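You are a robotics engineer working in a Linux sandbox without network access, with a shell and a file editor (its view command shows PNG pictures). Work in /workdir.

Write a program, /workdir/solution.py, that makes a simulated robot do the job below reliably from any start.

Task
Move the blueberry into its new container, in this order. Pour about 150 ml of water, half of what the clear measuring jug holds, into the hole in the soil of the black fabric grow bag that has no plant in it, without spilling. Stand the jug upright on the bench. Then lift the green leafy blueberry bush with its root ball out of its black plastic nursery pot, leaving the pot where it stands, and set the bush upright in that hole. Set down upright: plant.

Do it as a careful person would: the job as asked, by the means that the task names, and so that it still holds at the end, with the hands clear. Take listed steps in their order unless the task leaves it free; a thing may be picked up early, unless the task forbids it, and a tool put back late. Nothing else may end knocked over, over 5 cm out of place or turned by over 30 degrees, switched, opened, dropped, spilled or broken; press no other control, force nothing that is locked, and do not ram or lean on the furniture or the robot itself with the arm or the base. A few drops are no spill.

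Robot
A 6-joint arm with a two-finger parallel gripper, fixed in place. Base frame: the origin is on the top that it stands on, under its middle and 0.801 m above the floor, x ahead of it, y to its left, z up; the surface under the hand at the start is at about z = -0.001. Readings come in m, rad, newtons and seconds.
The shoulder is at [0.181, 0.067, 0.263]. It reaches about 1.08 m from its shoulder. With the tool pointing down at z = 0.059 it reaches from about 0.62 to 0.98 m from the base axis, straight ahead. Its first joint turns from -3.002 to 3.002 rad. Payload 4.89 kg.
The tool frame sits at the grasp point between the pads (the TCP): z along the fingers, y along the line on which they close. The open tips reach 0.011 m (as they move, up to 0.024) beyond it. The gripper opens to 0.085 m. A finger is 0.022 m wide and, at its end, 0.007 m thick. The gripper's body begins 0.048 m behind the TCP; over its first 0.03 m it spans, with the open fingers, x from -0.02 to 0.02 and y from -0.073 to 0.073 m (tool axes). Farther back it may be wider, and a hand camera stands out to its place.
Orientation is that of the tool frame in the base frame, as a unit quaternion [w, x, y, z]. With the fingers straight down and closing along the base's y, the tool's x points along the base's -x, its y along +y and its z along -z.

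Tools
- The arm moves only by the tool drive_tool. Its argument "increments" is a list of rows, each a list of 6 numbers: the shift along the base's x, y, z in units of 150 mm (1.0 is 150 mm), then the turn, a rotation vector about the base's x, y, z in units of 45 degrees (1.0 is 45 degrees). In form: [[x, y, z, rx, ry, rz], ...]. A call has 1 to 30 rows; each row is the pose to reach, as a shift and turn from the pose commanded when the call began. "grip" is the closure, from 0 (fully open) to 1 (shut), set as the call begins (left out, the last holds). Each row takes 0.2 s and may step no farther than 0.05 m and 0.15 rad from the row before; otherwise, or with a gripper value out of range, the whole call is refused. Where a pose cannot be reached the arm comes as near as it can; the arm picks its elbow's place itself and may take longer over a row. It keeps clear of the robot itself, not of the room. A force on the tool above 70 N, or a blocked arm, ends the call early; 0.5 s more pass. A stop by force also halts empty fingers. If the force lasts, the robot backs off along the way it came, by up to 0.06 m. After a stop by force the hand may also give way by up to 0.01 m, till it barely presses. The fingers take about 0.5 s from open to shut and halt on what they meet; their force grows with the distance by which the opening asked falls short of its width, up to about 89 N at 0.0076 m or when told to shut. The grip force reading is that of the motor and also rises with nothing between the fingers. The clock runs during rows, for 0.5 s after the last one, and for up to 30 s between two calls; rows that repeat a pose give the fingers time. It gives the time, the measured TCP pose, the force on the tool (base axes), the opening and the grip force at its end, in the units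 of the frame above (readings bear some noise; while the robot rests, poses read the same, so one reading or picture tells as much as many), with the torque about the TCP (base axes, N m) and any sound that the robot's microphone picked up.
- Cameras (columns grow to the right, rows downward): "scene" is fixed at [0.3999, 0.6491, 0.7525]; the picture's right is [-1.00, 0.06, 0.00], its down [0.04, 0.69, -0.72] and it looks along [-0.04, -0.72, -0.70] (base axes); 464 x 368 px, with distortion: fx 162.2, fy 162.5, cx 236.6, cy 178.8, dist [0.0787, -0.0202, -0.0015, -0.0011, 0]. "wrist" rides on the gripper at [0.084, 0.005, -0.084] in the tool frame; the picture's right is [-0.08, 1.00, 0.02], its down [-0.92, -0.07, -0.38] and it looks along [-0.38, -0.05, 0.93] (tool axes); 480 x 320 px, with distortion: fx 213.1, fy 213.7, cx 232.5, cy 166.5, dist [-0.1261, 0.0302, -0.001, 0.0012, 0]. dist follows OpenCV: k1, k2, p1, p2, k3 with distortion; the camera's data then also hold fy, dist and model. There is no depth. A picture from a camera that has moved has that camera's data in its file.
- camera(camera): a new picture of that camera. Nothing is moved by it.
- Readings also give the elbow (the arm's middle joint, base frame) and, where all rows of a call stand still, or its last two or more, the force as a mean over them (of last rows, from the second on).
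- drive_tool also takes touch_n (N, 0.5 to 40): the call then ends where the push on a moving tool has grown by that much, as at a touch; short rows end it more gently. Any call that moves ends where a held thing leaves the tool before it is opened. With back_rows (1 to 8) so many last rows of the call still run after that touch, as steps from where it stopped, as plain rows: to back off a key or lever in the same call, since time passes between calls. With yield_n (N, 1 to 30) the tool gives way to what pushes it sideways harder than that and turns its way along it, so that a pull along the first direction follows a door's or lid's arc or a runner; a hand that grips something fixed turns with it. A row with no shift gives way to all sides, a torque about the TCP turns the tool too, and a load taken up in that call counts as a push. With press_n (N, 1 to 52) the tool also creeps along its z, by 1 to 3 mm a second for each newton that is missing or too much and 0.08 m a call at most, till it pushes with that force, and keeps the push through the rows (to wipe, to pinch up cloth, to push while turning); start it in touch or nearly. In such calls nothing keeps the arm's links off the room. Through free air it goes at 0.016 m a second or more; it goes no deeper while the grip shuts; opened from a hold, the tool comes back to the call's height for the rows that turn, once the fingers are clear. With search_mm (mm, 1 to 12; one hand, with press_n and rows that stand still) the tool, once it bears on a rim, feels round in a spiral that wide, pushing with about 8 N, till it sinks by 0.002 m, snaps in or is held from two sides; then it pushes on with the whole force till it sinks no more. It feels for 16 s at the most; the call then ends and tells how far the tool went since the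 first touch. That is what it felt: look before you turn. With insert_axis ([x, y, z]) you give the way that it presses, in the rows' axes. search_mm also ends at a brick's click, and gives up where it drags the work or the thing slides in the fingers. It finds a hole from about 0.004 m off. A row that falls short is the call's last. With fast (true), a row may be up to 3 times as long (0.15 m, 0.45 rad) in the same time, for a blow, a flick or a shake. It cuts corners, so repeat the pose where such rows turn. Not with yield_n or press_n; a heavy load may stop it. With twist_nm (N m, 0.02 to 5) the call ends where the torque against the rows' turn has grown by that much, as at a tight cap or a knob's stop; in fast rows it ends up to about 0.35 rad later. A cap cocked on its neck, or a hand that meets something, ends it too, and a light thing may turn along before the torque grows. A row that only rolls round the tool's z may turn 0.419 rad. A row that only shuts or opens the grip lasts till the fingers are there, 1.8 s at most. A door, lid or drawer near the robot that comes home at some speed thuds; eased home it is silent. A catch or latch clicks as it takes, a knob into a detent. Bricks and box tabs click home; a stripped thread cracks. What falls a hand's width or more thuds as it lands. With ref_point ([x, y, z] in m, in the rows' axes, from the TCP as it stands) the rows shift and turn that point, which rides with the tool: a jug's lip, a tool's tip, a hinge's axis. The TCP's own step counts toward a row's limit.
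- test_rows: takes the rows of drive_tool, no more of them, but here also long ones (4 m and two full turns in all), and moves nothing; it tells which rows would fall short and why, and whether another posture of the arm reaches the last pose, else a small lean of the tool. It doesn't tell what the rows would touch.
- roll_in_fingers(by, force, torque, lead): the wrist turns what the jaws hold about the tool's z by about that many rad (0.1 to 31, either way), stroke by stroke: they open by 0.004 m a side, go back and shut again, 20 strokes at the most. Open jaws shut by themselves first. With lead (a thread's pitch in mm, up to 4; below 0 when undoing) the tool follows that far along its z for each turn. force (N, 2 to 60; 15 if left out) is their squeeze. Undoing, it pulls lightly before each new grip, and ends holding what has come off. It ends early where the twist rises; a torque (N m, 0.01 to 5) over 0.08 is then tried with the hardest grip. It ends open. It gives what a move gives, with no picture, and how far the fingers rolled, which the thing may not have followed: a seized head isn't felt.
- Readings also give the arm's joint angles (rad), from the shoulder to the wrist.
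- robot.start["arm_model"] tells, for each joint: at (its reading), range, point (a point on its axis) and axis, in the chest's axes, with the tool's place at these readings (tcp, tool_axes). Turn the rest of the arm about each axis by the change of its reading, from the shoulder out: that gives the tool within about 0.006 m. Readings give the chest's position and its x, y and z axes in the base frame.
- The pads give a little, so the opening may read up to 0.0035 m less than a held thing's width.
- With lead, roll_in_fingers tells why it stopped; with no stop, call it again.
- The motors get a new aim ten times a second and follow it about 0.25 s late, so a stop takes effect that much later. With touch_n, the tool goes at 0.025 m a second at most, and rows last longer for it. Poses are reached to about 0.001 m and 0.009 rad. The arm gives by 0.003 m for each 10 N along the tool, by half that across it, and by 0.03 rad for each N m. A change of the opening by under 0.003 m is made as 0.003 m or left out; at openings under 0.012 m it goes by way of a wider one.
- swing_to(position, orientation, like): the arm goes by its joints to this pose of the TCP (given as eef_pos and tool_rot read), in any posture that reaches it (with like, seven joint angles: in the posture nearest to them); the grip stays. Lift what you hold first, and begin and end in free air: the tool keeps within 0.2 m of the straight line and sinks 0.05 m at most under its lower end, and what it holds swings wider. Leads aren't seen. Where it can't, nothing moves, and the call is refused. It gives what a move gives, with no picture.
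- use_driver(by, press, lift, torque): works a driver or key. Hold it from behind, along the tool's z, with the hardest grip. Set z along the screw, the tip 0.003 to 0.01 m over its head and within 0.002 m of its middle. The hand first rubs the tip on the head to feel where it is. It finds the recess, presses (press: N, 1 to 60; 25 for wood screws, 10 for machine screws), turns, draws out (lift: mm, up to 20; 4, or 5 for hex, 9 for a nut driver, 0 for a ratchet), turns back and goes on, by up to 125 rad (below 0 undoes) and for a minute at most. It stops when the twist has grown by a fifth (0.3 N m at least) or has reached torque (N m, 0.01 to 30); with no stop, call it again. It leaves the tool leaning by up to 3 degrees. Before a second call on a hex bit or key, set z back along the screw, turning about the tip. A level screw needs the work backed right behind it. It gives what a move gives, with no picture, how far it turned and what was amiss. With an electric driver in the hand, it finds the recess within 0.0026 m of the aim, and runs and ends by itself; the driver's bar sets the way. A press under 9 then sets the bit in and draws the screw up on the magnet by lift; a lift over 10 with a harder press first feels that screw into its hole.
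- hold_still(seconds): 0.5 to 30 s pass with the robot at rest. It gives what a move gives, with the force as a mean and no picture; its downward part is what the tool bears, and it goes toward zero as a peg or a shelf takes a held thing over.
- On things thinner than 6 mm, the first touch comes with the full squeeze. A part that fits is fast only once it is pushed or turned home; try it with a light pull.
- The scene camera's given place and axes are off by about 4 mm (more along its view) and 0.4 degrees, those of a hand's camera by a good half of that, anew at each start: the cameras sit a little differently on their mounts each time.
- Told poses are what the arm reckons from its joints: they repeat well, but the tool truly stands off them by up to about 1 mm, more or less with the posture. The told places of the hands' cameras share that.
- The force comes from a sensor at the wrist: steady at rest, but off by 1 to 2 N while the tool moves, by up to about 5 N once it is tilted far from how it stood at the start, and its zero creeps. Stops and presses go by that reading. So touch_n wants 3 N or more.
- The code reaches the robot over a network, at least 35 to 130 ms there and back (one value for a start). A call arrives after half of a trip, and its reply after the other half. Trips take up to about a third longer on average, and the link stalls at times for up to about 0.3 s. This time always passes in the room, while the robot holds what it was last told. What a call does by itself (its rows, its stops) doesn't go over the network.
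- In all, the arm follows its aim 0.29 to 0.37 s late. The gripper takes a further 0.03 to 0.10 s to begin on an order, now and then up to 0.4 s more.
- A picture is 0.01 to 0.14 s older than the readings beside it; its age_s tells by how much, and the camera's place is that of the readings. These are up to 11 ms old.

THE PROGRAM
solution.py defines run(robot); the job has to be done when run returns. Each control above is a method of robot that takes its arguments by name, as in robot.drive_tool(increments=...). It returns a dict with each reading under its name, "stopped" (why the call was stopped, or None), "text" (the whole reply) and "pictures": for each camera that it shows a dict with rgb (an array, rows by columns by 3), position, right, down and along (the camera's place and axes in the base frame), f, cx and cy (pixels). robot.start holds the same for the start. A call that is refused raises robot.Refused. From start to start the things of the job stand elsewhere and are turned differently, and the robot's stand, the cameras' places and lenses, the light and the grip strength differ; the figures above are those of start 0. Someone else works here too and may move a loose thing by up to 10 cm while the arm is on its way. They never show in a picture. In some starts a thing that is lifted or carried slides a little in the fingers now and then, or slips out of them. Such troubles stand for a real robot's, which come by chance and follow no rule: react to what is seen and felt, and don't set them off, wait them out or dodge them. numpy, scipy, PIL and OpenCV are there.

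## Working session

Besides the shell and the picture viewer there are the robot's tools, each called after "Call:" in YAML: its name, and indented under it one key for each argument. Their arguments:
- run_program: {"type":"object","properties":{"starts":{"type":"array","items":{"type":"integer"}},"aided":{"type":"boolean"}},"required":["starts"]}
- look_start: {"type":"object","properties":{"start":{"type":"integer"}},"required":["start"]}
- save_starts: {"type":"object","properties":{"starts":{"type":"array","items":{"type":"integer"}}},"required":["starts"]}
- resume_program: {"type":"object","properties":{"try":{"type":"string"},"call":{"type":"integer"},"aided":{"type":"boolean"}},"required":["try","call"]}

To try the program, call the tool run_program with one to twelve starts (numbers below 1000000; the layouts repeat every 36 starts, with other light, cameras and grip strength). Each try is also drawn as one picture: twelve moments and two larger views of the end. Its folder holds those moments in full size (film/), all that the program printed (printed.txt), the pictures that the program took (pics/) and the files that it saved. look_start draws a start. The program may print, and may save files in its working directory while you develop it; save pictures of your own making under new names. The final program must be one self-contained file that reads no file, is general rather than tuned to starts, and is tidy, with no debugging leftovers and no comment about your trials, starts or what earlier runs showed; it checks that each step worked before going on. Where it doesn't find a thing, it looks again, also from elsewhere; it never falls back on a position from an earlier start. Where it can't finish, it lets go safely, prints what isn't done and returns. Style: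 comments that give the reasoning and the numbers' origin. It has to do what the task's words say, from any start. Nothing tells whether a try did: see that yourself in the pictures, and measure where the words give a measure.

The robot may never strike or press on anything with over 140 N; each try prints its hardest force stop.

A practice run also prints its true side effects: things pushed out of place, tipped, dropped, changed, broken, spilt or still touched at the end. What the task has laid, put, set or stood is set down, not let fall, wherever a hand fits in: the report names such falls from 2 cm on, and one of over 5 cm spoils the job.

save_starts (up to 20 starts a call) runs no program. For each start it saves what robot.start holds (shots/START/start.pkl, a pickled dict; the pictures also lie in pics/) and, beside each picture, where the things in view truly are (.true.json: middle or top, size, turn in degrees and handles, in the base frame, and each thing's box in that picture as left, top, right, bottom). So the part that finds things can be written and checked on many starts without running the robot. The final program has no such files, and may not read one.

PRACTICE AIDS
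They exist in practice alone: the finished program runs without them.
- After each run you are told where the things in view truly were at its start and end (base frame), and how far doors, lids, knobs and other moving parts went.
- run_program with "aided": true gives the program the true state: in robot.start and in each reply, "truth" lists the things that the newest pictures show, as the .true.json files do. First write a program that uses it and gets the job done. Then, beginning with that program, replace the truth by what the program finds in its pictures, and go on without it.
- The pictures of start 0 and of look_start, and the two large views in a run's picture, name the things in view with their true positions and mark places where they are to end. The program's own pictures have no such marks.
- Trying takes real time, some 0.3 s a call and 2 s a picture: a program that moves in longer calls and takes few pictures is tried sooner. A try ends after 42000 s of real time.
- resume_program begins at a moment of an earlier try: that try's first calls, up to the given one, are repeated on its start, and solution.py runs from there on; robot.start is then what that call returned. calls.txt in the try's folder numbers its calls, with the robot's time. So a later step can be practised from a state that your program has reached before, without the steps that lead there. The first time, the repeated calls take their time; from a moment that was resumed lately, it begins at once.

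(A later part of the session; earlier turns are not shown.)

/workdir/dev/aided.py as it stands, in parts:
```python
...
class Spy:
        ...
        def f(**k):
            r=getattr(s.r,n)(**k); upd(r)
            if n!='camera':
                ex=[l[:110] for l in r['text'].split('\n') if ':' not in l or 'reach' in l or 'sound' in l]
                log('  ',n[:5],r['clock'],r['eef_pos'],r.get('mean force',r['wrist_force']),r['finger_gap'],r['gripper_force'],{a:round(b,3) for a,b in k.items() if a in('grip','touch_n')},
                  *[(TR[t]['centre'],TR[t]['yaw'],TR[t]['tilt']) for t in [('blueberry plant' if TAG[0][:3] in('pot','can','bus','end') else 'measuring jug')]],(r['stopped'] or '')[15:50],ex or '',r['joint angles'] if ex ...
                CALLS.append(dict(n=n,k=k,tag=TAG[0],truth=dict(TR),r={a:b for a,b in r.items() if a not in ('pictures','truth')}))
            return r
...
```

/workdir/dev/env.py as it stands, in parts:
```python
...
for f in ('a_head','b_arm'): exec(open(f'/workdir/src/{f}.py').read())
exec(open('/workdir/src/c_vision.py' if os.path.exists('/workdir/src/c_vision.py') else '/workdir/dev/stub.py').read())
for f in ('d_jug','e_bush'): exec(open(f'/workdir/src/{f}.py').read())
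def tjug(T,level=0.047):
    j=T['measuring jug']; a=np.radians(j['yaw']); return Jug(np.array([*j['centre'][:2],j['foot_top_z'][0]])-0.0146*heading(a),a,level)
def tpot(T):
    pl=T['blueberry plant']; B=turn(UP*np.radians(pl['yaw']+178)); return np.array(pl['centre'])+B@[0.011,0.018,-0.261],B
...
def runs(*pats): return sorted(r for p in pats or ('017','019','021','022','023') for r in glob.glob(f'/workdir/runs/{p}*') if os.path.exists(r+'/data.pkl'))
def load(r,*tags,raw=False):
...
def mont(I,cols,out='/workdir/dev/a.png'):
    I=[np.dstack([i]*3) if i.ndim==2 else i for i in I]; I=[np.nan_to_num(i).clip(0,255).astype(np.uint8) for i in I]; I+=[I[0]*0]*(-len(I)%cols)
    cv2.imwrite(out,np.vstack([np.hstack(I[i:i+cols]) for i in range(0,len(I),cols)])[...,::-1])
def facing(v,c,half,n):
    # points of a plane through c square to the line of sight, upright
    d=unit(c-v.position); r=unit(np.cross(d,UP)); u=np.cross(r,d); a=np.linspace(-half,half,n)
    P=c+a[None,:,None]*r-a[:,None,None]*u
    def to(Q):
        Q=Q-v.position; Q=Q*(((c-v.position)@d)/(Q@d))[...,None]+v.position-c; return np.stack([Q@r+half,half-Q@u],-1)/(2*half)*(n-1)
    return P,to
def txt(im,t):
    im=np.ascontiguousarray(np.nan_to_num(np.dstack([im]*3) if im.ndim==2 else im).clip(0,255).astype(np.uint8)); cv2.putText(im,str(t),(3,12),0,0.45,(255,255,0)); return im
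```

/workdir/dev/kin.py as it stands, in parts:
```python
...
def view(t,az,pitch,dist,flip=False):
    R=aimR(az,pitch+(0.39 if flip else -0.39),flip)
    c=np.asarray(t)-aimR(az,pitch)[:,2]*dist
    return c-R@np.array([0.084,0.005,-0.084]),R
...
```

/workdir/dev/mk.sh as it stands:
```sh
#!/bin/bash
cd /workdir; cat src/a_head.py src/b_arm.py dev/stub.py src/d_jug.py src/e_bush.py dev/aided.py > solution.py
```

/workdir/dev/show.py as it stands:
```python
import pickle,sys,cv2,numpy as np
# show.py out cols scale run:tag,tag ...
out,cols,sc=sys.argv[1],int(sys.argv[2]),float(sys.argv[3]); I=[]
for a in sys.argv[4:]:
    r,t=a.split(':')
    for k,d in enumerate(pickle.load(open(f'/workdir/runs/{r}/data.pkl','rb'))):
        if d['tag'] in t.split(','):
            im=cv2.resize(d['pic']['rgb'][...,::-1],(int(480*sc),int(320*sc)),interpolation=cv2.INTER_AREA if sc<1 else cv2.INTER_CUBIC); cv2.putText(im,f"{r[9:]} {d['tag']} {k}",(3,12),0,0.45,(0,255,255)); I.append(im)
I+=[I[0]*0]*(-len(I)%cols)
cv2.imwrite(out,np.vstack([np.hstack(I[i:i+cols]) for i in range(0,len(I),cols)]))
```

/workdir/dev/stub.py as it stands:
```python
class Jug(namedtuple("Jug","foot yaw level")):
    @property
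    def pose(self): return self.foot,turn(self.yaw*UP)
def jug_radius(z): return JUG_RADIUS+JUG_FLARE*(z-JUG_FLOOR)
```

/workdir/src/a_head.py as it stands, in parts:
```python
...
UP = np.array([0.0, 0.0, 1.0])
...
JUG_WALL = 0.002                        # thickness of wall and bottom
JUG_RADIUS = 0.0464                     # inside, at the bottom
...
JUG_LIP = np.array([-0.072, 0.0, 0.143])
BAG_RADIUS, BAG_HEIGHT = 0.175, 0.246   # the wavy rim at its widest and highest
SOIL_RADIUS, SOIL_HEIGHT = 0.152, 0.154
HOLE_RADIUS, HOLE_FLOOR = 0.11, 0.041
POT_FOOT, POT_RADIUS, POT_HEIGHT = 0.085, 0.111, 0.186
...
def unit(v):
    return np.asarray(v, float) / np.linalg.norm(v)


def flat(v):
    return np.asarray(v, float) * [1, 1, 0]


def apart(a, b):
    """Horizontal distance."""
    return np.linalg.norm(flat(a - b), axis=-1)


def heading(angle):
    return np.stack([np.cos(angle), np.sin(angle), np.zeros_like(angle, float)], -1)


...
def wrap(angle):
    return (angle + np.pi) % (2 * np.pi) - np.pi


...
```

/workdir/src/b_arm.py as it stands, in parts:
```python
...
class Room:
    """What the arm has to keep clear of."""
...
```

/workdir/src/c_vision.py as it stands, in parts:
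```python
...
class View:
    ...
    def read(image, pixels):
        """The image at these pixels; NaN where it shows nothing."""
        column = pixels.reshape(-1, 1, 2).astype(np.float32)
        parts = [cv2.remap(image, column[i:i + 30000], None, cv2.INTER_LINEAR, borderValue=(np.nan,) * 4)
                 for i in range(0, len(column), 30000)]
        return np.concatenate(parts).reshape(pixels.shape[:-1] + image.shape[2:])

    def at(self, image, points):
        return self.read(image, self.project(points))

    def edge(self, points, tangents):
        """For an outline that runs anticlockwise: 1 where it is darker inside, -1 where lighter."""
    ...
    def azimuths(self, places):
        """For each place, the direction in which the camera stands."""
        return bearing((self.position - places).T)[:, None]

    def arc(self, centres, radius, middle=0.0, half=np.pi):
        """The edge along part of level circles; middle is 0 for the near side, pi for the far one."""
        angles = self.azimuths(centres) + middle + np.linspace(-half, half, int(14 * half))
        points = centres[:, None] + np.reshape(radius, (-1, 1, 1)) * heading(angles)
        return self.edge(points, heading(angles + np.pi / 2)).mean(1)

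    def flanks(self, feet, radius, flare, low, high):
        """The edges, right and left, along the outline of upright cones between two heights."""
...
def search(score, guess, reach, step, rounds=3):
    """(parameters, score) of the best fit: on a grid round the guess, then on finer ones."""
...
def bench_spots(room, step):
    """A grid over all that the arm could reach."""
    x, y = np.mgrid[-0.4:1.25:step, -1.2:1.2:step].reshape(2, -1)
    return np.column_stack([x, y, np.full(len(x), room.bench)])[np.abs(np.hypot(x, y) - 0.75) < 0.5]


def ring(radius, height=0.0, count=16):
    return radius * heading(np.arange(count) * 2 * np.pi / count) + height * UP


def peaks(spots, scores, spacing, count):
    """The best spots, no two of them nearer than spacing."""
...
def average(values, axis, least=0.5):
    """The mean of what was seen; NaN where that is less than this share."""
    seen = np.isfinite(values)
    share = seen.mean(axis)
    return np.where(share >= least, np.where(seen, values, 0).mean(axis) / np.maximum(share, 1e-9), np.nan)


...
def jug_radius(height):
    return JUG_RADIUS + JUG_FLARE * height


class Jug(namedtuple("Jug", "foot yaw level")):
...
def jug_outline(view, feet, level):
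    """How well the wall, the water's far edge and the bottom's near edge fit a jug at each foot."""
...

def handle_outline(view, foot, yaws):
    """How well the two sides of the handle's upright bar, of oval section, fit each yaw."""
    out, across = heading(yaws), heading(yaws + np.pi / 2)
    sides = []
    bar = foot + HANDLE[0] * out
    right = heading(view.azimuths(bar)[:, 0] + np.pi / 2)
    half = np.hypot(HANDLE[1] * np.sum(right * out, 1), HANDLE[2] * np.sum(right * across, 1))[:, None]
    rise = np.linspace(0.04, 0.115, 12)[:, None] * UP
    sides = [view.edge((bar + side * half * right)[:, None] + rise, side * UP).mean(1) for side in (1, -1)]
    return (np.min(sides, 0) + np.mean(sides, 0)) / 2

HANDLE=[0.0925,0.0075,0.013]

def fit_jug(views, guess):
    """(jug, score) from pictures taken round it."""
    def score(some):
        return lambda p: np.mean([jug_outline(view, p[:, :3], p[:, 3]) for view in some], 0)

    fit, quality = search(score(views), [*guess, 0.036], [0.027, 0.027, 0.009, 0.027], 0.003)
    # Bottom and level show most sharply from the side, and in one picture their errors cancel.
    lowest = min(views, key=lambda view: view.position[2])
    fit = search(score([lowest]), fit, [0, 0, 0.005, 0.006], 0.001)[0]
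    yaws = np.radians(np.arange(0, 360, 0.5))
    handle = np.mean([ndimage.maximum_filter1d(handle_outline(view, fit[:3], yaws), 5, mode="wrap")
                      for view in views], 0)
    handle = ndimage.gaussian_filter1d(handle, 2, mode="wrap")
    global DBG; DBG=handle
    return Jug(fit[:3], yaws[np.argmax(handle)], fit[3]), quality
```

```bash
cd /workdir && python3 - <<'E'
s=open('src/c_vision.py').read()
a=s.index('def handle_outline')
s=s[:a]+'''def handle_outline(view, foot, yaws):
    """How well both sides of the handle, a bent bar of oval section, fit each yaw."""
    line = np.vstack([np.linspace(a, b, int(np.linalg.norm(b - a) / 0.004), endpoint=False)
                      for a, b in zip(HANDLE_LINE, HANDLE_LINE[1:])])
    centres = foot + line[:, :1] * heading(yaws)[:, None] + line[:, 1:] * UP
    along, across = unit(np.gradient(centres, axis=1)), heading(yaws + np.pi / 2)[:, None]
    thick, wide = HANDLE_SECTION[0] * np.cross(across, along), HANDLE_SECTION[1] * across
    sideways = np.cross(centres - view.position, along)
    a, b = (np.sum(sideways * axis, 2, keepdims=True) for axis in (thick, wide))
    outline = (a * thick + b * wide) / np.hypot(a, b)
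    return np.mean([view.edge(centres + side * outline, side * along) for side in (1, -1)], (0, 2))


def fit_jug(views, guess):
    """The jug near guess, from pictures taken round it; None if they leave it in doubt."""
    def score(some):
        return lambda p: np.mean([jug_outline(view, p[:, :3], p[:, 3] - p[:, 2]) for view in some], 0)

    fit, quality = search(score(views), [*guess, 0.036], [0.027, 0.027, 0, 0.033], 0.003)
    # Bottom and level show most sharply from the side, and in one picture their errors cancel.
    lowest = min(views, key=lambda view: view.position[2])
    fit = search(score([lowest]), fit, [0, 0, 0.014, 0.004], 0.001)[0]
    yaws = np.radians(np.arange(0, 360, 0.5))
    handle = ndimage.maximum_filter1d([handle_outline(view, fit[:3], yaws) for view in views], 3, mode="wrap")
    handle = ndimage.gaussian_filter1d(handle.mean(0), 1, mode="wrap")
    yaw = yaws[np.argmax(handle)]
    global DBG; DBG=quality,handle.max(),handle[np.abs(wrap(yaws - yaw)) > 0.15].max()
    if quality < 0.2 or handle.max() < 1.7 * handle[np.abs(wrap(yaws - yaw)) > 0.15].max():
        return None
    return Jug(fit[:3], yaw, fit[3] - fit[2])
'''
open('src/c_vision.py','w').write(s)
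s=open('src/a_head.py').read()
s=s.replace('''BAG_RADIUS, BAG_HEIGHT''','''HANDLE_LINE = np.array([[94.5, 38], [97, 116], [92.5, 125], [85, 130], [62, 130.5]]) / 1000    # x, z
HANDLE_SECTION = 0.0065, 0.012          # half its thickness and half its width
BAG_RADIUS, BAG_HEIGHT''',1).replace("return np.asarray(v, float) / np.linalg.norm(v)","return np.asarray(v, float) / np.linalg.norm(v, axis=-1, keepdims=True)")
open('src/a_head.py','w').write(s)
E
cat > dev/t17.py <<'E'
exec(open('/workdir/dev/env.py').read())
for r in runs(*sys.argv[1:]):
    print(r[-7:],end=' ')
    for tag in ('jug','jug2'):
        V=load(r,tag)[:4]; j=tjug(V[0].T); t=time.time(); f=fit_jug(V,flat(j.foot)+[0.01,-0.012,0]); t=time.time()-t
        if f: print('|',((f.foot-j.foot)*1000).round().astype(int),'%.0f° %.0fml'%(np.degrees(wrap(f.yaw-j.yaw)),f.water),end=' ')
        print(np.round(DBG,2),end=' ')
    print('%.1fs'%t)
E
python3 dev/t17.py; python3 dev/show.py dev/a.png 4 0.95 021_start51:bag,pot 021_start53:bag,pot 021_start56:bag,pot 021_start58:bag,pot
```

```text
_start0 [0.36 0.12 0.12] [0.29 0.11 0.08] 0.4s
start10 | [ 0 -1  1] 0° 294ml [0.47 0.36 0.04] | [ 0 -1  2] 0° 199ml [0.46 0.3  0.05] 0.4s
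_start3 | [1 1 1] 0° 301ml [0.42 0.24 0.05] | [-1  2  3] 0° 205ml [0.43 0.41 0.07] 0.3s
start37 | [1 0 0] 1° 306ml [0.36 0.26 0.07] | [0 0 0] 0° 245ml [0.34 0.31 0.06] 0.4s
start38 | [0 0 2] 0° 288ml [0.52 0.31 0.13] | [0 0 2] 0° 165ml [0.49 0.29 0.07] 0.4s
start40 | [-4  0  4] 0° 287ml [0.33 0.31 0.07] | [-2 -1  1] 0° 200ml [0.31 0.33 0.08] 0.4s
start41 | [-1  0  0] 0° 297ml [0.34 0.19 0.06] | [-1  0  1] -0° 146ml [0.33 0.17 0.06] 0.4s
start42 | [ 0 -2 -1] 0° 296ml [0.35 0.32 0.08] | [-1 -1 -1] 1° 194ml [0.35 0.26 0.08] 0.4s
start43 | [ 2  2 -4] -0° 336ml [0.34 0.22 0.07] | [3 3 0] 2° 173ml [0.31 0.23 0.07] 0.4s
start44 | [ 0 -1 -4] 0° 330ml [0.26 0.18 0.06] | [-1  0  1] 1° 161ml [0.34 0.32 0.09] 0.5s
start45 | [-2  2  2] 0° 286ml [0.51 0.25 0.09] | [-2  2  3] 0° 126ml [0.52 0.26 0.09] 0.4s
start46 | [0 0 1] 0° 297ml [0.37 0.34 0.07] | [0 0 1] 0° 179ml [0.37 0.35 0.07] 0.5s
start47 | [0 1 0] 0° 300ml [0.32 0.19 0.08] | [0 2 0] 0° 190ml [0.33 0.24 0.08] 0.5s
start48 | [0 0 2] 0° 291ml [0.54 0.17 0.07] | [ 0 -1  2] 0° 164ml [0.51 0.15 0.08] 0.5s
start49 | [0 0 1] 0° 297ml [0.41 0.29 0.06] | [-1  0  2] 0° 204ml [0.41 0.28 0.07] 0.4s
start42 | [-1 -1  0] 0° 290ml [0.38 0.27 0.07] | [-2 -1  0] 1° 177ml [0.36 0.23 0.08] 0.4s
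start50 | [-1  0 -6] -0° 342ml [0.33 0.18 0.05] [0.34 0.09 0.07] 0.4s
start51 | [0 1 0] -0° 300ml [0.38 0.38 0.07] | [ 0  0 -1] 0° 215ml [0.38 0.35 0.05] 0.4s
start52 | [ 0 -2 -5] -1° 339ml [0.36 0.23 0.07] | [ 0 -1  0] 0° 233ml [0.33 0.32 0.06] 0.4s
start53 | [-1  0  3] 0° 290ml [0.49 0.33 0.06] | [-1  1  4] -1° 155ml [0.46 0.28 0.05] 0.4s
start54 | [1 0 2] 1° 299ml [0.41 0.28 0.07] | [0 0 1] 0° 229ml [0.39 0.33 0.07] 0.4s
start55 | [ 0 -1  0] -0° 296ml [0.47 0.34 0.07] | [0 0 0] -0° 178ml [0.45 0.36 0.14] 0.4s
start56 | [1 1 1] -1° 298ml [0.31 0.25 0.05] | [-3  1  5] 0° 182ml [0.29 0.22 0.05] 0.4s
start57 | [-1  0  0] -0° 308ml [0.31 0.26 0.06] | [0 0 0] -0° 189ml [0.32 0.22 0.07] 0.4s
start58 | [-1 -1  2] 0° 296ml [0.46 0.4  0.06] | [-2  0  2] -0° 179ml [0.45 0.33 0.07] 0.4s
start59 [0.37 0.16 0.11] | [1 0 1] 0° 230ml [0.36 0.13 0.07] 0.4s
start60 | [0 0 2] -0° 294ml [0.37 0.33 0.07] | [-1  1  2] 0° 131ml [0.35 0.36 0.05] 0.4s
```

View /workdir/dev/a.png

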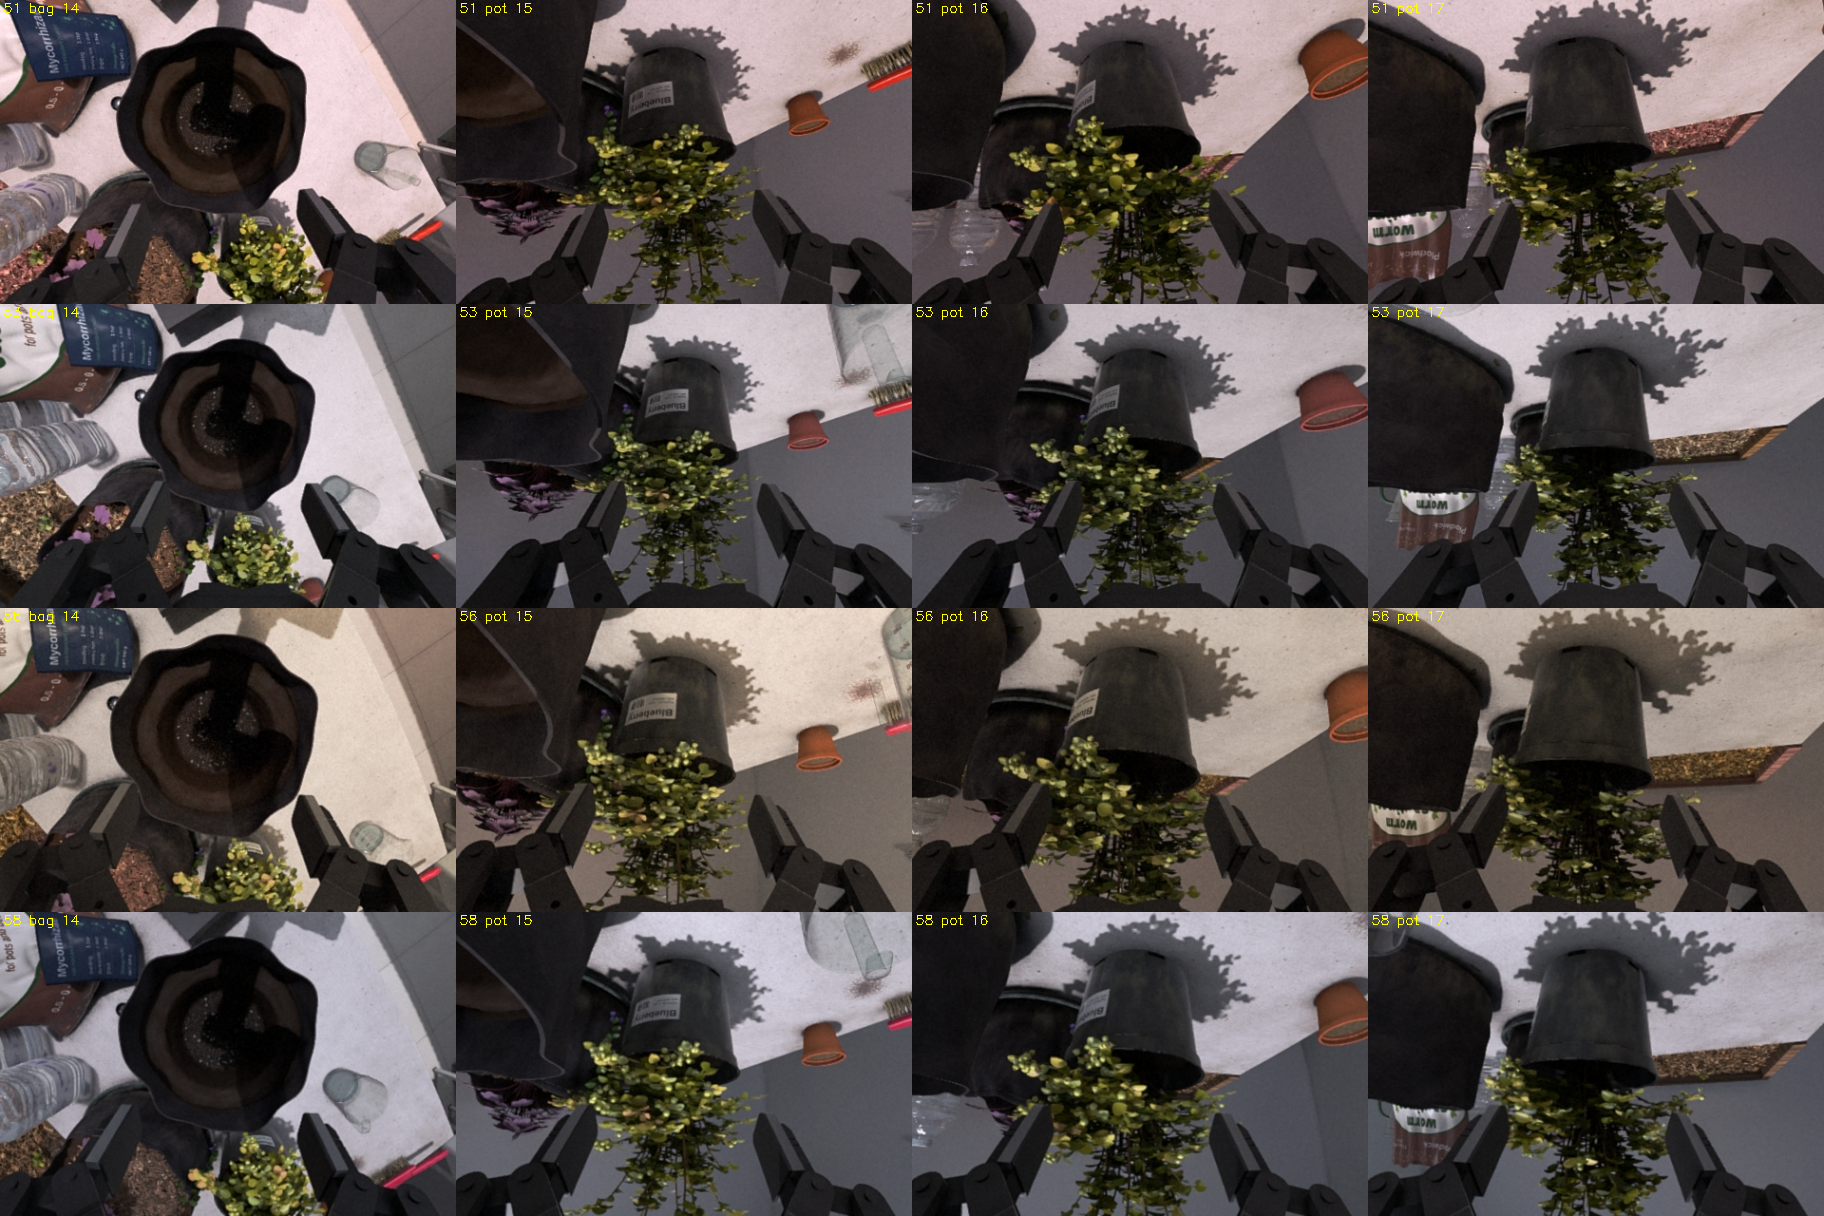

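```bash
cd /workdir && cat > dev/t18.py <<'E'
exec(open('/workdir/dev/env.py').read())
I=[]; dz=np.arange(-9,8,1)/1000
for r in ('019_start43','021_start50','021_start52','021_start53'):
    V=load('/workdir/runs/'+r,'jug')[:4]; j=tjug(V[0].T); f=fit_jug(V,j.foot).foot.copy(); f[2]=j.foot[2]; v=V[1]
    print([round(w.position[2],2) for w in V]); F=f+dz[:,None]*UP
    for x in (v.arc(F,0.0484,0,1.1),v.flanks(F,0.0484,0.08,0.01,0.12).mean(0),jug_outline(v,F,0.0415-dz)): print((x*100).round().astype(int))
    P,to=facing(v,f+0.02*UP,0.07,400); im=txt(v.at(v.rgb.astype(np.float32),P),r[-2:])
    for q in to(f+0.0484*heading(np.linspace(0,6.28,20))): cv2.circle(im,tuple(q.round().astype(int)),1,(255,0,255),-1)
    I.append(im)
mont(I,4)
E
python3 dev/t18.py
```

```text
[np.float64(0.29), np.float64(0.2), np.float64(0.26), np.float64(0.34)]
[10 11 15 25 36 48 45 42 44 61 63 39 17  7  2  3  5]
[41 42 44 47 47 46 46 41 35 30 29 28 29 32 33 35 35]
[46 47 48 50 52 53 52 48 46 47 46 40 35 33 32 32 32]
[np.float64(0.31), np.float64(0.21), np.float64(0.26), np.float64(0.33)]
[ 7 10 15 25 34 37 30 25 30 48 66 54 26 12  7  5  5]
[56 56 58 58 55 48 43 40 40 40 40 37 37 38 37 34 30]
[47 48 50 53 54 52 49 47 48 51 54 51 45 42 40 38 36]
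[np.float64(0.3), np.float64(0.2), np.float64(0.27), np.float64(0.34)]
[ 9 13 20 25 29 30 32 43 58 65 43 22 11  4  2  6  8]
[48 50 54 56 56 51 47 43 40 40 41 42 42 42 41 38 36]
[47 49 52 54 55 54 52 53 55 56 52 48 45 44 43 42 41]
[np.float64(0.3), np.float64(0.21), np.float64(0.26), np.float64(0.34)]
[ 8  8  8 10 12 14 15 17 22 31 49 68 73 59 37 24 17]
[64 66 66 68 69 72 74 75 75 76 76 76 75 77 78 80 80]
[50 50 50 50 50 51 51 51 51 53 56 59 59 56 51 48 46]
```

View /workdir/dev/a.png

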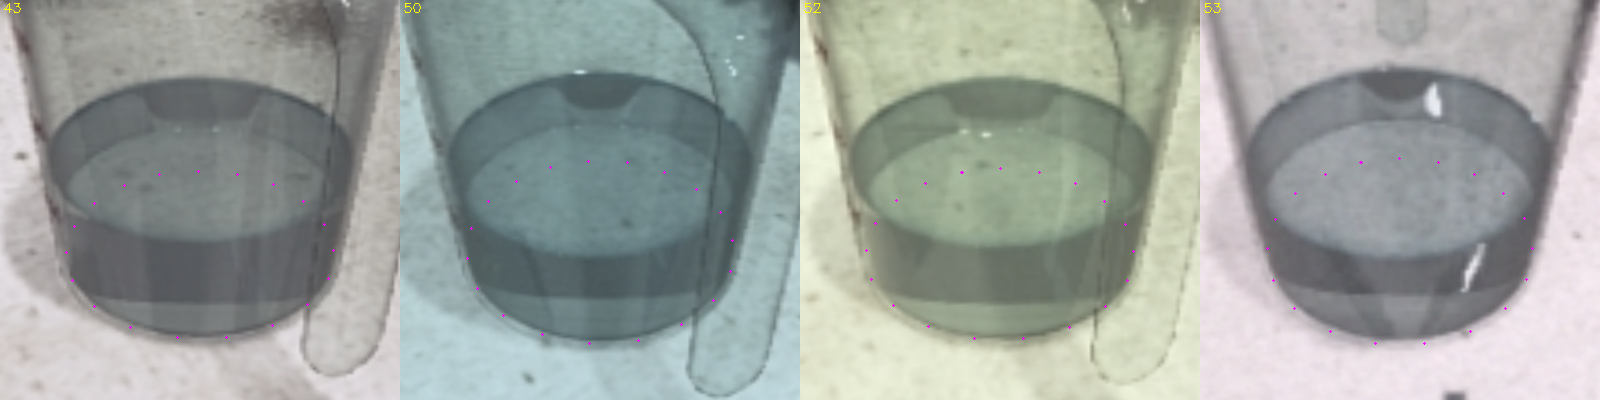

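```bash
cd /workdir && cat > dev/t18.py <<'E'
exec(open('/workdir/dev/env.py').read())
dz=np.arange(-14,14,0.25)/1000; o=[]
for r in runs():
  for tag in ('jug','jug2'):
    V=load(r,tag)[:4]; j=tjug(V[0].T); v=min(V,key=lambda v:v.position[2])
    p=search(lambda p:np.mean([jug_outline(v,p[:,:3],p[:,3]-p[:,2]) for v in V],0),[*flat(j.foot),0.036],[0.006,0.006,0,0.03],0.003)[0]
    F=flat(p[:3])+dz[:,None]*UP; a=dz[v.arc(F,0.0484,0,1.1).argmax()]
    P=F[:,None]+0.0484*heading(v.azimuths(F)+np.linspace(-1,1,21)); b=dz[np.nanmedian(v.at(v.light,P-0.0012*UP)-v.at(v.light,P+0.0012*UP),1).argmax()]
    S=F+p[3]*UP; s=S[v.arc(S,jug_radius(p[3]-a),np.pi,1.4).argmax(),2]
    o.append(1000*np.array([a-j.foot[2],b-j.foot[2],s-a,s-b,p[3]-j.foot[2]]))
o=np.array(o); print(o[:,:2].T.round(1)); print(o[::2,2:].T.round(1)); print(o[::2].mean(0),o[::2].std(0))
E
python3 dev/t18.py
cat > dev/t21.py <<'E'
exec(open('/workdir/dev/env.py').read())
R=np.arange(0.06,0.2,0.002); 
A=[];B=[];C=[]
for r in runs('019','021'):
    v=load(r,'bag')[0]; c=flat(v.T['open grow bag']['centre'])+tjug(v.T).foot[2]*UP
    P=c+SOIL_HEIGHT*UP+R[:,None,None]*heading(np.linspace(0,6.28,60)); A.append(np.nanmedian(v.at(v.light,P),1)); B.append(np.nanmedian(v.at(v.colour[...,0]-v.colour[...,2],P),1)); C.append(v.arc(np.tile(c+SOIL_HEIGHT*UP,(len(R),1)),R))
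for i in range(0,len(R),1): 
    if 0.095<R[i]<0.17: print('%.3f'%R[i],np.percentile(np.array(A)[:,i],[0,50,100]).round(2),np.percentile(np.array(B)[:,i],[0,50,100]).round(2),np.percentile(np.array(C)[:,i],[0,50,100]).round(2))
print(v.T['open grow bag'],v.T.get('black nursery pot'),v.T['blueberry plant'],list(v.T))
E
python3 dev/t21.py
```

```text
[[ 0.5  0.   0.5  1.7  1.8  3.8 -0.5  0.   1.5  1.8  4.2  2.3  0.3  0.7 -0.7 -1.5  1.   0.3 -0.3  1.2  2.   2.5  1.   1.3  0.7  0.   1.8  2.3  0.3  1.8 -0.5 -0.3  0.3  0.   0.  -0.5  0.   0.5  3.
   4.2  1.3  1.3  0.   0.2  0.7  5.5 -0.2  0.5  1.8  2.3  1.3  1.   1.5  2. ]
 [ 0.   0.   0.7  0.7  1.8  2.5  0.   0.3  0.7  1.5  3.8  2.3  0.   0.5 -0.5 -1.3  1.   0.5 -0.3  1.2  1.8  2.8  0.5  1.3  0.7  0.   1.5  1.5  0.8  2.  -1.  -0.3  0.5  0.3  0.3 -0.3 -0.2  0.8  2.8
   4.2  1.7  1.3  0.5  0.8  0.3  5.8 -0.2  1.   1.5  2.5  1.3  1.5  1.7  2. ]]
[[42.  40.5 40.9 42.1 39.9 39.5 41.  40.6 41.5 41.5 39.9 40.5 41.2 40.1 41.1 40.4 40.7 41.  41.5 40.2 41.5 41.  41.1 42.4 40.9 41.4 40.9]
 [42.5 40.2 40.9 41.6 40.6 40.  41.2 40.4 41.5 41.5 40.1 41.  41.2 40.4 40.6 40.9 40.5 40.7 41.8 40.5 41.  40.5 41.6 42.4 41.1 41.4 40.6]
 [43.  42.  42.9 42.1 41.4 44.5 42.2 40.1 42.  42.  42.9 42.  42.5 42.1 41.9 40.1 42.  41.5 42.  43.2 43.  41.2 42.4 42.6 42.6 42.9 42.4]]
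[ 0.852  0.796 40.94  40.995 42.208] [1.11  1.025 0.682 0.628 0.873]
0.096 [-2.91 -2.76 -2.57] [0.23 0.4  0.47] [-0.01  0.07  0.13]
0.098 [-2.92 -2.75 -2.58] [0.25 0.4  0.48] [0.04 0.07 0.16]
0.100 [-2.93 -2.73 -2.58] [0.26 0.4  0.48] [0.02 0.06 0.15]
0.102 [-2.87 -2.69 -2.49] [0.26 0.4  0.49] [0.03 0.07 0.16]
0.104 [-2.84 -2.64 -2.5 ] [0.27 0.4  0.54] [0.03 0.09 0.16]
0.106 [-2.76 -2.58 -2.4 ] [0.28 0.4  0.52] [0.06 0.15 0.26]
0.108 [-2.69 -2.55 -2.36] [0.29 0.39 0.51] [0.15 0.21 0.33]
0.110 [-2.61 -2.49 -2.3 ] [0.29 0.39 0.5 ] [0.15 0.26 0.32]
0.112 [-2.57 -2.41 -2.22] [0.28 0.38 0.5 ] [0.15 0.24 0.35]
0.114 [-2.51 -2.31 -2.1 ] [0.27 0.37 0.5 ] [0.14 0.28 0.4 ]
0.116 [-2.31 -2.15 -1.96] [0.27 0.34 0.48] [0.19 0.27 0.32]
0.118 [-2.24 -1.95 -1.75] [0.25 0.33 0.44] [0.15 0.2  0.24]
0.120 [-2.04 -1.77 -1.64] [0.23 0.31 0.42] [0.06 0.11 0.17]
0.122 [-1.89 -1.68 -1.56] [0.21 0.3  0.4 ] [0.01 0.05 0.11]
0.124 [-1.83 -1.63 -1.53] [0.2  0.29 0.4 ] [-0.    0.03  0.05]
0.126 [-1.81 -1.61 -1.51] [0.2  0.29 0.4 ] [-0.03  0.03  0.08]
0.128 [-1.81 -1.6  -1.52] [0.2  0.29 0.39] [-0.01  0.02  0.08]
0.130 [-1.81 -1.61 -1.52] [0.21 0.28 0.38] [-0.01  0.03  0.11]
0.132 [-1.82 -1.61 -1.51] [0.21 0.28 0.37] [-0.05  0.03  0.13]
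0.134 [-1.82 -1.61 -1.49] [0.19 0.27 0.36] [-0.03  0.03  0.1 ]
0.136 [-1.8  -1.6  -1.48] [0.19 0.26 0.36] [-0.04 -0.01  0.05]
0.138 [-1.78 -1.6  -1.47] [0.19 0.26 0.36] [-0.17 -0.05  0.  ]
0.140 [-1.81 -1.61 -1.48] [0.19 0.27 0.36] [-0.19 -0.09 -0.03]
0.142 [-1.83 -1.65 -1.52] [0.2  0.27 0.37] [-0.17 -0.12 -0.05]
0.144 [-1.86 -1.7  -1.56] [0.2  0.27 0.38] [-0.16 -0.11 -0.05]
0.146 [-1.94 -1.76 -1.59] [0.2  0.27 0.38] [-0.14 -0.08 -0.  ]
0.148 [-2.18 -1.81 -1.65] [0.2  0.28 0.38] [-0.12 -0.08 -0.02]
0.150 [-2.29 -1.86 -1.67] [0.2  0.28 0.38] [-0.22 -0.13 -0.05]
0.152 [-2.5  -1.98 -1.82] [0.2  0.3  0.39] [-0.34 -0.19 -0.13]
0.154 [-2.59 -2.15 -1.95] [0.21 0.32 0.4 ] [-0.39 -0.22 -0.13]
0.156 [-2.68 -2.38 -2.17] [0.22 0.32 0.42] [-0.31 -0.16 -0.07]
0.158 [-2.72 -2.46 -2.2 ] [0.22 0.29 0.4 ] [-0.19 -0.1  -0.03]
0.160 [-2.9  -2.55 -2.26] [0.15 0.23 0.31] [-0.09 -0.02  0.08]
0.162 [-2.74 -2.52 -2.31] [0.07 0.14 0.22] [-0.01  0.09  0.16]
0.164 [-2.72 -2.46 -2.22] [0.01 0.06 0.16] [0.07 0.15 0.24]
0.166 [-2.63 -2.38 -2.17] [-0.04  0.03  0.11] [0.11 0.16 0.27]
0.168 [-2.55 -2.33 -2.11] [-0.07  0.01  0.1 ] [0.07 0.14 0.24]
{'name': 'open grow bag', 'centre': [0.429, -0.273, 0.071], 'size': [0.334, 0.335, 0.153], 'yaw': -175.0, 'tilt': 0, 'foot_top_z': [-0.007, 0.148]} {'name': 'black nursery pot', 'centre': [0.782, -0.403, 0.087], 'size': [0.223, 0.223, 0.186], 'yaw': -123.0, 'tilt': 0, 'foot_top_z': [-0.006, 0.18]} {'name': 'blueberry plant', 'centre': [0.772, -0.421, 0.254], 'size': [0.357, 0.321, 0.512], 'yaw': -175.0, 'tilt': 0, 'foot_top_z': [-0.004, 0.511]} ['measuring jug', 'open grow bag', 'potting bench', 'blueberry plant', 'planting hole', 'grow bag rim', 'pouch top', 'black nursery pot', 'dry leaf', 'hand brush', 'planted grow bag']
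```

```bash
cd /workdir && python3 - <<'E'
s=open('src/c_vision.py').read()
a=s.index('def fit_jug')
s=s[:a]+'''def fit_jug(views, guess):
    """The jug near guess, from pictures taken round it; None if they leave it in doubt."""
    (x, y, _, surface), quality = search(
        lambda p: np.mean([jug_outline(view, p[:, :3], p[:, 3] - p[:, 2]) for view in views], 0),
        [*guess, 0.036], [0.027, 0.027, 0, 0.033], 0.003)
    # Bottom and level show most sharply from the side, and in one picture their errors cancel.
    low = min(views, key=lambda view: view.position[2])
    foot = search(lambda p: low.arc(p, JUG_RADIUS + JUG_WALL, 0.0, 1.1), [x, y, 0], [0, 0, 0.015], 0.0005)[0]
    surface = search(lambda p: low.arc(p, jug_radius(surface - foot[2]), np.pi, 1.4),
                     [x, y, surface], [0, 0, 0.004], 0.0005)[0]
    yaws = np.radians(np.arange(0, 360, 0.5))
    handle = ndimage.maximum_filter1d([handle_outline(view, foot, yaws) for view in views], 3, mode="wrap")
    handle = ndimage.gaussian_filter1d(handle.mean(0), 1, mode="wrap")
    yaw = yaws[np.argmax(handle)]
    global DBG; DBG=quality,handle.max(),handle[np.abs(wrap(yaws - yaw)) > 0.15].max()
    if quality < 0.18 or handle.max() < 1.6 * handle[np.abs(wrap(yaws - yaw)) > 0.15].max():
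        return None
    return Jug(foot, yaw, surface[2] - foot[2])


# ---------------------------------------------------------------- finding bag, pot and canes

def agreed(shares):
    """Per spot, the mean share over the views, less for what fewer than two of them see."""
    return np.nansum(shares, 0) / np.maximum(np.isfinite(shares).sum(0) + 0.2, 2)


def spot_bag(views, room):
    """Where the empty bag may stand: nothing else is as wide and dark all over."""
    spots = bench_spots(room, 0.02)
    mouth = np.vstack([ring(0.05, 0.21, 6), ring(0.1, 0.21, 12), ring(0.15, 0.21), ring(0.15, 0.03)])
    dark = [average(view.at(np.clip(-2 - 2 * view.colour.max(2), 0, 1), spots[:, None] + mouth), 1) for view in views]
    global DBG; DBG=spots,agreed(dark)
    return peaks(spots, agreed(dark), 0.15, 3)


def foliage(view):
    """1 for the yellowish green of leaves, 0 for grey, brown and the bluer green of paint."""
    red, green, blue = np.moveaxis(view.colour, 2, 0)
    return np.clip(5 * (green - blue - 0.15), 0, 1) * np.clip(4 - 14 * np.abs(green - red - 0.15), 0, 1)


def spot_bush(views, room):
    """(foot, share of leaves) under the thickest foliage that stands as high as the bush's."""
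    spots = bench_spots(room, 0.02)
    crown = np.vstack([ring(0.04, 0.3, 8), ring(0.1, 0.28), ring(0.1, 0.33), ring(0.05, 0.4, 8)])
    leafy = agreed([average(view.at(cv2.blur(foliage(view), (5, 5)), spots[:, None] + crown), 1) for view in views])
    global DBG; DBG=spots,leafy
    return spots[np.argmax(leafy)], leafy.max()


def fit_hole(view, guess):
    """(foot, contrast) from above: a lit ring of soil between the hole's wall and the fabric."""
    def contrast(feet):
        a, b, c, d = (view.at(view.light, feet[:, None] + ring(radius, SOIL_HEIGHT, 40)) for radius in
                      (HOLE_RADIUS, HOLE_RADIUS + 0.013, SOIL_RADIUS - 0.007, SOIL_RADIUS + 0.007))
        return np.nan_to_num(np.clip(np.minimum(b - a, c - d), -0.2, 1)).mean(1)

    return search(contrast, guess, [0.13, 0.13, 0], 0.005)


def fit_pot(views, guess):
    """(foot, score) of the black cone, by its flanks and its near edge on the bench."""
    def outline(feet):
        return np.mean([view.flanks(feet, POT_FOOT, POT_FLARE, 0.015, 0.14).mean(0)
                        + view.arc(feet, POT_FOOT, 0.0, 1.1) for view in views], 0) / 2

    return search(outline, guess, [0.13, 0.13, 0], 0.003)
'''
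open('src/c_vision.py','w').write(s)
E
cat > dev/t21.py <<'E'
exec(open('/workdir/dev/env.py').read())
def tp(T): p=T['black nursery pot']; return np.array([*p['centre'][:2],p['foot_top_z'][0]])
D=[load(r,'pot')[:3] for r in runs('021')]
def f(g): return np.mean([v.flanks(tp(v.T)[None],g[0]-0.08*g[1],g[1],0.015,0.14).mean() for V in D for v in V])
g,s=search(lambda G:np.array([f(g) for g in G]),[0.096,0.12],[0.006,0.06],[0.002,0.02],2); POT_FOOT,POT_FLARE=g[0]-0.08*g[1],g[1]; print(POT_FOOT,POT_FLARE,s)
print([(round(x,3),np.mean([v.arc(tp(v.T)[None],x,0,1.1) for V in D for v in V]).round(2).item()) for x in np.arange(0.08,0.096,0.001).tolist()])
for r in runs('017','019','021'):
    S=load(r,'start','survey'); T=S[-1].T; h=flat(T['planting hole']['centre']); room=Room(); t=time.time()
    b=spot_bag(S,room)[0]; o='bag %s %.2f/%.2f'%(((b-h)[:2]*1000).round(),DBG[1].max(),DBG[1][apart(DBG[0],h)>0.15].max())
    p=spot_bush(S,room)[0]; P=tpot(T)[0]; o+=' bush %s %.2f/%.2f'%(((p-P)[:2]*1000).round(),DBG[1].max(),DBG[1][apart(DBG[0],P)>0.2].max())
    z=tjug(T).foot[2]*UP; V=load(r,'bag')
    if V: c,q=fit_hole(V[0],b+z); o+=' hole %s %.2f'%(((c-h)[:2]*1000).round(),q)
    V=load(r,'pot')[:3]; c,q=fit_pot(V,p+z); o+=' pot %s %.2f'%(((c-tp(V[-1].T))[:2]*1000).round(),q)
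    print(r[-7:],o,'%.1f'%(time.time()-t))
print(T['planting hole'],T['open grow bag'],T['grow bag rim'])
E
python3 dev/t21.py
```

```text
0.0846 0.105 0.31992947688399814
[(0.08, -0.03), (0.081, -0.02), (0.082, -0.01), (0.083, 0.0), (0.084, 0.05), (0.085, 0.11), (0.086, 0.19), (0.087, 0.25), (0.088, 0.27), (0.089, 0.25), (0.09, 0.21), (0.091, 0.16), (0.092, 0.13), (0.093, 0.12), (0.094, 0.12), (0.095, 0.16)]Traceback (most recent call last):
  File "/workdir/dev/t21.py", line 8, in <module>
    S=load(r,'start','survey'); T=S[-1].T; h=flat(T['planting hole']['centre']); room=Room(); t=time.time()
                                                  ~~~~~~~~~~~~~~~~~~^^^^^^^^^^
KeyError: 'centre'
```

```bash
cd /workdir && sed -i "s/T\['planting hole'\]\['centre'\]/T['open grow bag']['centre']/" dev/t21.py && cat >> dev/t21.py <<'E'
I=[]
for V in D[:3]:
  for v in V:
    c=tp(v.T); P,to=facing(v,c+0.08*UP,0.15,450); im=txt(330+90*v.at(v.light,P),'')
    for z in (0,0.07,0.14):
      for q in to(c+z*UP+(POT_FOOT+POT_FLARE*z)*heading(np.linspace(0,6.28,40))): cv2.circle(im,tuple(q.round().astype(int)),1,(255,0,255),-1)
    I.append(im)
mont(I[:6],3)
E
python3 dev/t21.py
```

```text
0.0846 0.105 0.31992947688399814
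[(0.08, -0.03), (0.081, -0.02), (0.082, -0.01), (0.083, 0.0), (0.084, 0.05), (0.085, 0.11), (0.086, 0.19), (0.087, 0.25), (0.088, 0.27), (0.089, 0.25), (0.09, 0.21), (0.091, 0.16), (0.092, 0.13), (0.093, 0.12), (0.094, 0.12), (0.095, 0.16)]
_start0 bag [ 5. -4.] 0.88/0.73 bush [-23.  59.] 0.81/0.44 hole [-2.  4.] 0.45 pot [-0. -1.] 0.19 0.5
start10 bag [6. 1.] 0.85/0.70 bush [-58.  49.] 0.72/0.43 hole [-3. -1.] 0.44 pot [-1. -1.] 0.24 0.5
_start3 bag [  2. -41.] 0.83/0.72 bush [-43.  46.] 0.76/0.41 hole [0. 5.] 0.44 pot [-0. -4.] 0.24 0.5
start37 bag [-4.  6.] 0.87/0.73 bush [-24.  45.] 0.73/0.47 hole [2. 4.] 0.42 pot [-0.  3.] 0.31 0.5
start38 bag [-11.  13.] 0.83/0.68 bush [-25.  44.] 0.70/0.48 hole [-2.  3.] 0.41 pot [-1.  3.] 0.43 0.5
start40 bag [3. 4.] 0.90/0.74 bush [-9. 56.] 0.82/0.43 hole [-5.  2.] 0.44 pot [-2.  2.] 0.33 0.5
start41 bag [ 26. -96.] 0.80/0.72 bush [-50.  46.] 0.75/0.40 hole [-5.  2.] 0.40 pot [-2.  5.] 0.27 0.5
start42 bag [ 4. -8.] 0.91/0.77 bush [-30.  39.] 0.80/0.52 hole [-2.  4.] 0.42 pot [-3.  6.] 0.29 0.5
start43 bag [ 29. -47.] 0.79/0.67 bush [-48.  11.] 0.73/0.42 hole [1. 1.] 0.48 pot [2. 6.] 0.28 0.5
start44 bag [-1. 14.] 0.87/0.71 bush [-48.  58.] 0.81/0.44 hole [-3.  3.] 0.47 pot [0. 4.] 0.30 0.5
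start45 bag [ 15. -46.] 0.79/0.69 bush [-61.  15.] 0.64/0.39 hole [-3.  5.] 0.42 pot [-2.  4.] 0.32 0.5
start46 bag [6. 1.] 0.85/0.69 bush [-18.   8.] 0.74/0.40 hole [-3.  0.] 0.47 pot [-2.  2.] 0.33 0.5
start47 bag [ 41. -50.] 0.78/0.68 bush [-47.  53.] 0.75/0.47 hole [-3.  3.] 0.47 pot [-3.  5.] 0.24 0.5
start48 bag [ 1. -7.] 0.92/0.77 bush [-36. 112.] 0.82/0.39 hole [-2. -0.] 0.45 pot [-2.  1.] 0.40 0.5
start49 bag [ 26. -43.] 0.81/0.70 bush [-50.  59.] 0.75/0.48 hole [-1.  3.] 0.46 pot [-1.  3.] 0.34 0.5
start42 bag [ 4. -8.] 0.91/0.77 bush [-30.  39.] 0.79/0.53 hole [-4.  3.] 0.42 pot [-3.  5.] 0.31 0.5
start50 bag [12. -6.] 0.82/0.70 bush [-16.  18.] 0.76/0.38 hole [-4.  5.] 0.41 pot [-3.  6.] 0.28 0.5
start51 bag [ 27. -43.] 0.85/0.75 bush [-19.  43.] 0.67/0.35 hole [-2.  3.] 0.46 pot [-1.  8.] 0.24 0.5
start52 bag [0. 3.] 0.85/0.67 bush [-11.  37.] 0.75/0.41 hole [-3.  1.] 0.42 pot [-2.  2.] 0.30 0.5
start53 bag [ 6. -7.] 0.84/0.68 bush [-29.  75.] 0.78/0.41 hole [-1.  2.] 0.43 pot [-0.  2.] 0.34 0.5
start54 bag [3. 0.] 0.89/0.73 bush [-30.  55.] 0.74/0.40 hole [-1.  2.] 0.43 pot [2. 3.] 0.34 0.5
start55 bag [-18.   6.] 0.85/0.75 bush [-23. -27.] 0.77/0.36 hole [-4.  4.] 0.44 pot [-1.  4.] 0.25 0.5
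start56 bag [ 19. -44.] 0.78/0.66 bush [-16.  41.] 0.76/0.45 hole [-1.  1.] 0.41 pot [0. 3.] 0.29 0.5
start57 bag [ 15. -59.] 0.83/0.72 bush [-33.  64.] 0.71/0.45 hole [-4.  4.] 0.46 pot [-2.  3.] 0.27 0.5
start58 bag [-6. -6.] 0.88/0.69 bush [-35.  15.] 0.75/0.40 hole [-2.  2.] 0.43 pot [-2.  3.] 0.33 0.5
start59 bag [0. 8.] 0.83/0.71 bush [-38.  73.] 0.82/0.51 hole [1. 2.] 0.47 pot [-0.  2.] 0.30 0.5
start60 bag [ 11. -27.] 0.88/0.76 bush [-42.  82.] 0.81/0.56 hole [-2.  3.] 0.47 pot [0. 4.] 0.27 0.6
{'name': 'planting hole', 'top': [0.429, -0.273, 0.034], 'size': [0.2, 0.2], 'yaw': -175.0} {'name': 'open grow bag', 'centre': [0.429, -0.273, 0.071], 'size': [0.334, 0.335, 0.153], 'yaw': -175.0, 'tilt': 0, 'foot_top_z': [-0.007, 0.148]} {'name': 'grow bag rim', 'centre': [0.428, -0.273, 0.187], 'corners': [[0.481, -0.433, 0.229], [0.588, -0.241, 0.144], [0.435, -0.099, 0.232], [0.263, -0.307, 0.227]], 'top_z': 0.24}
```

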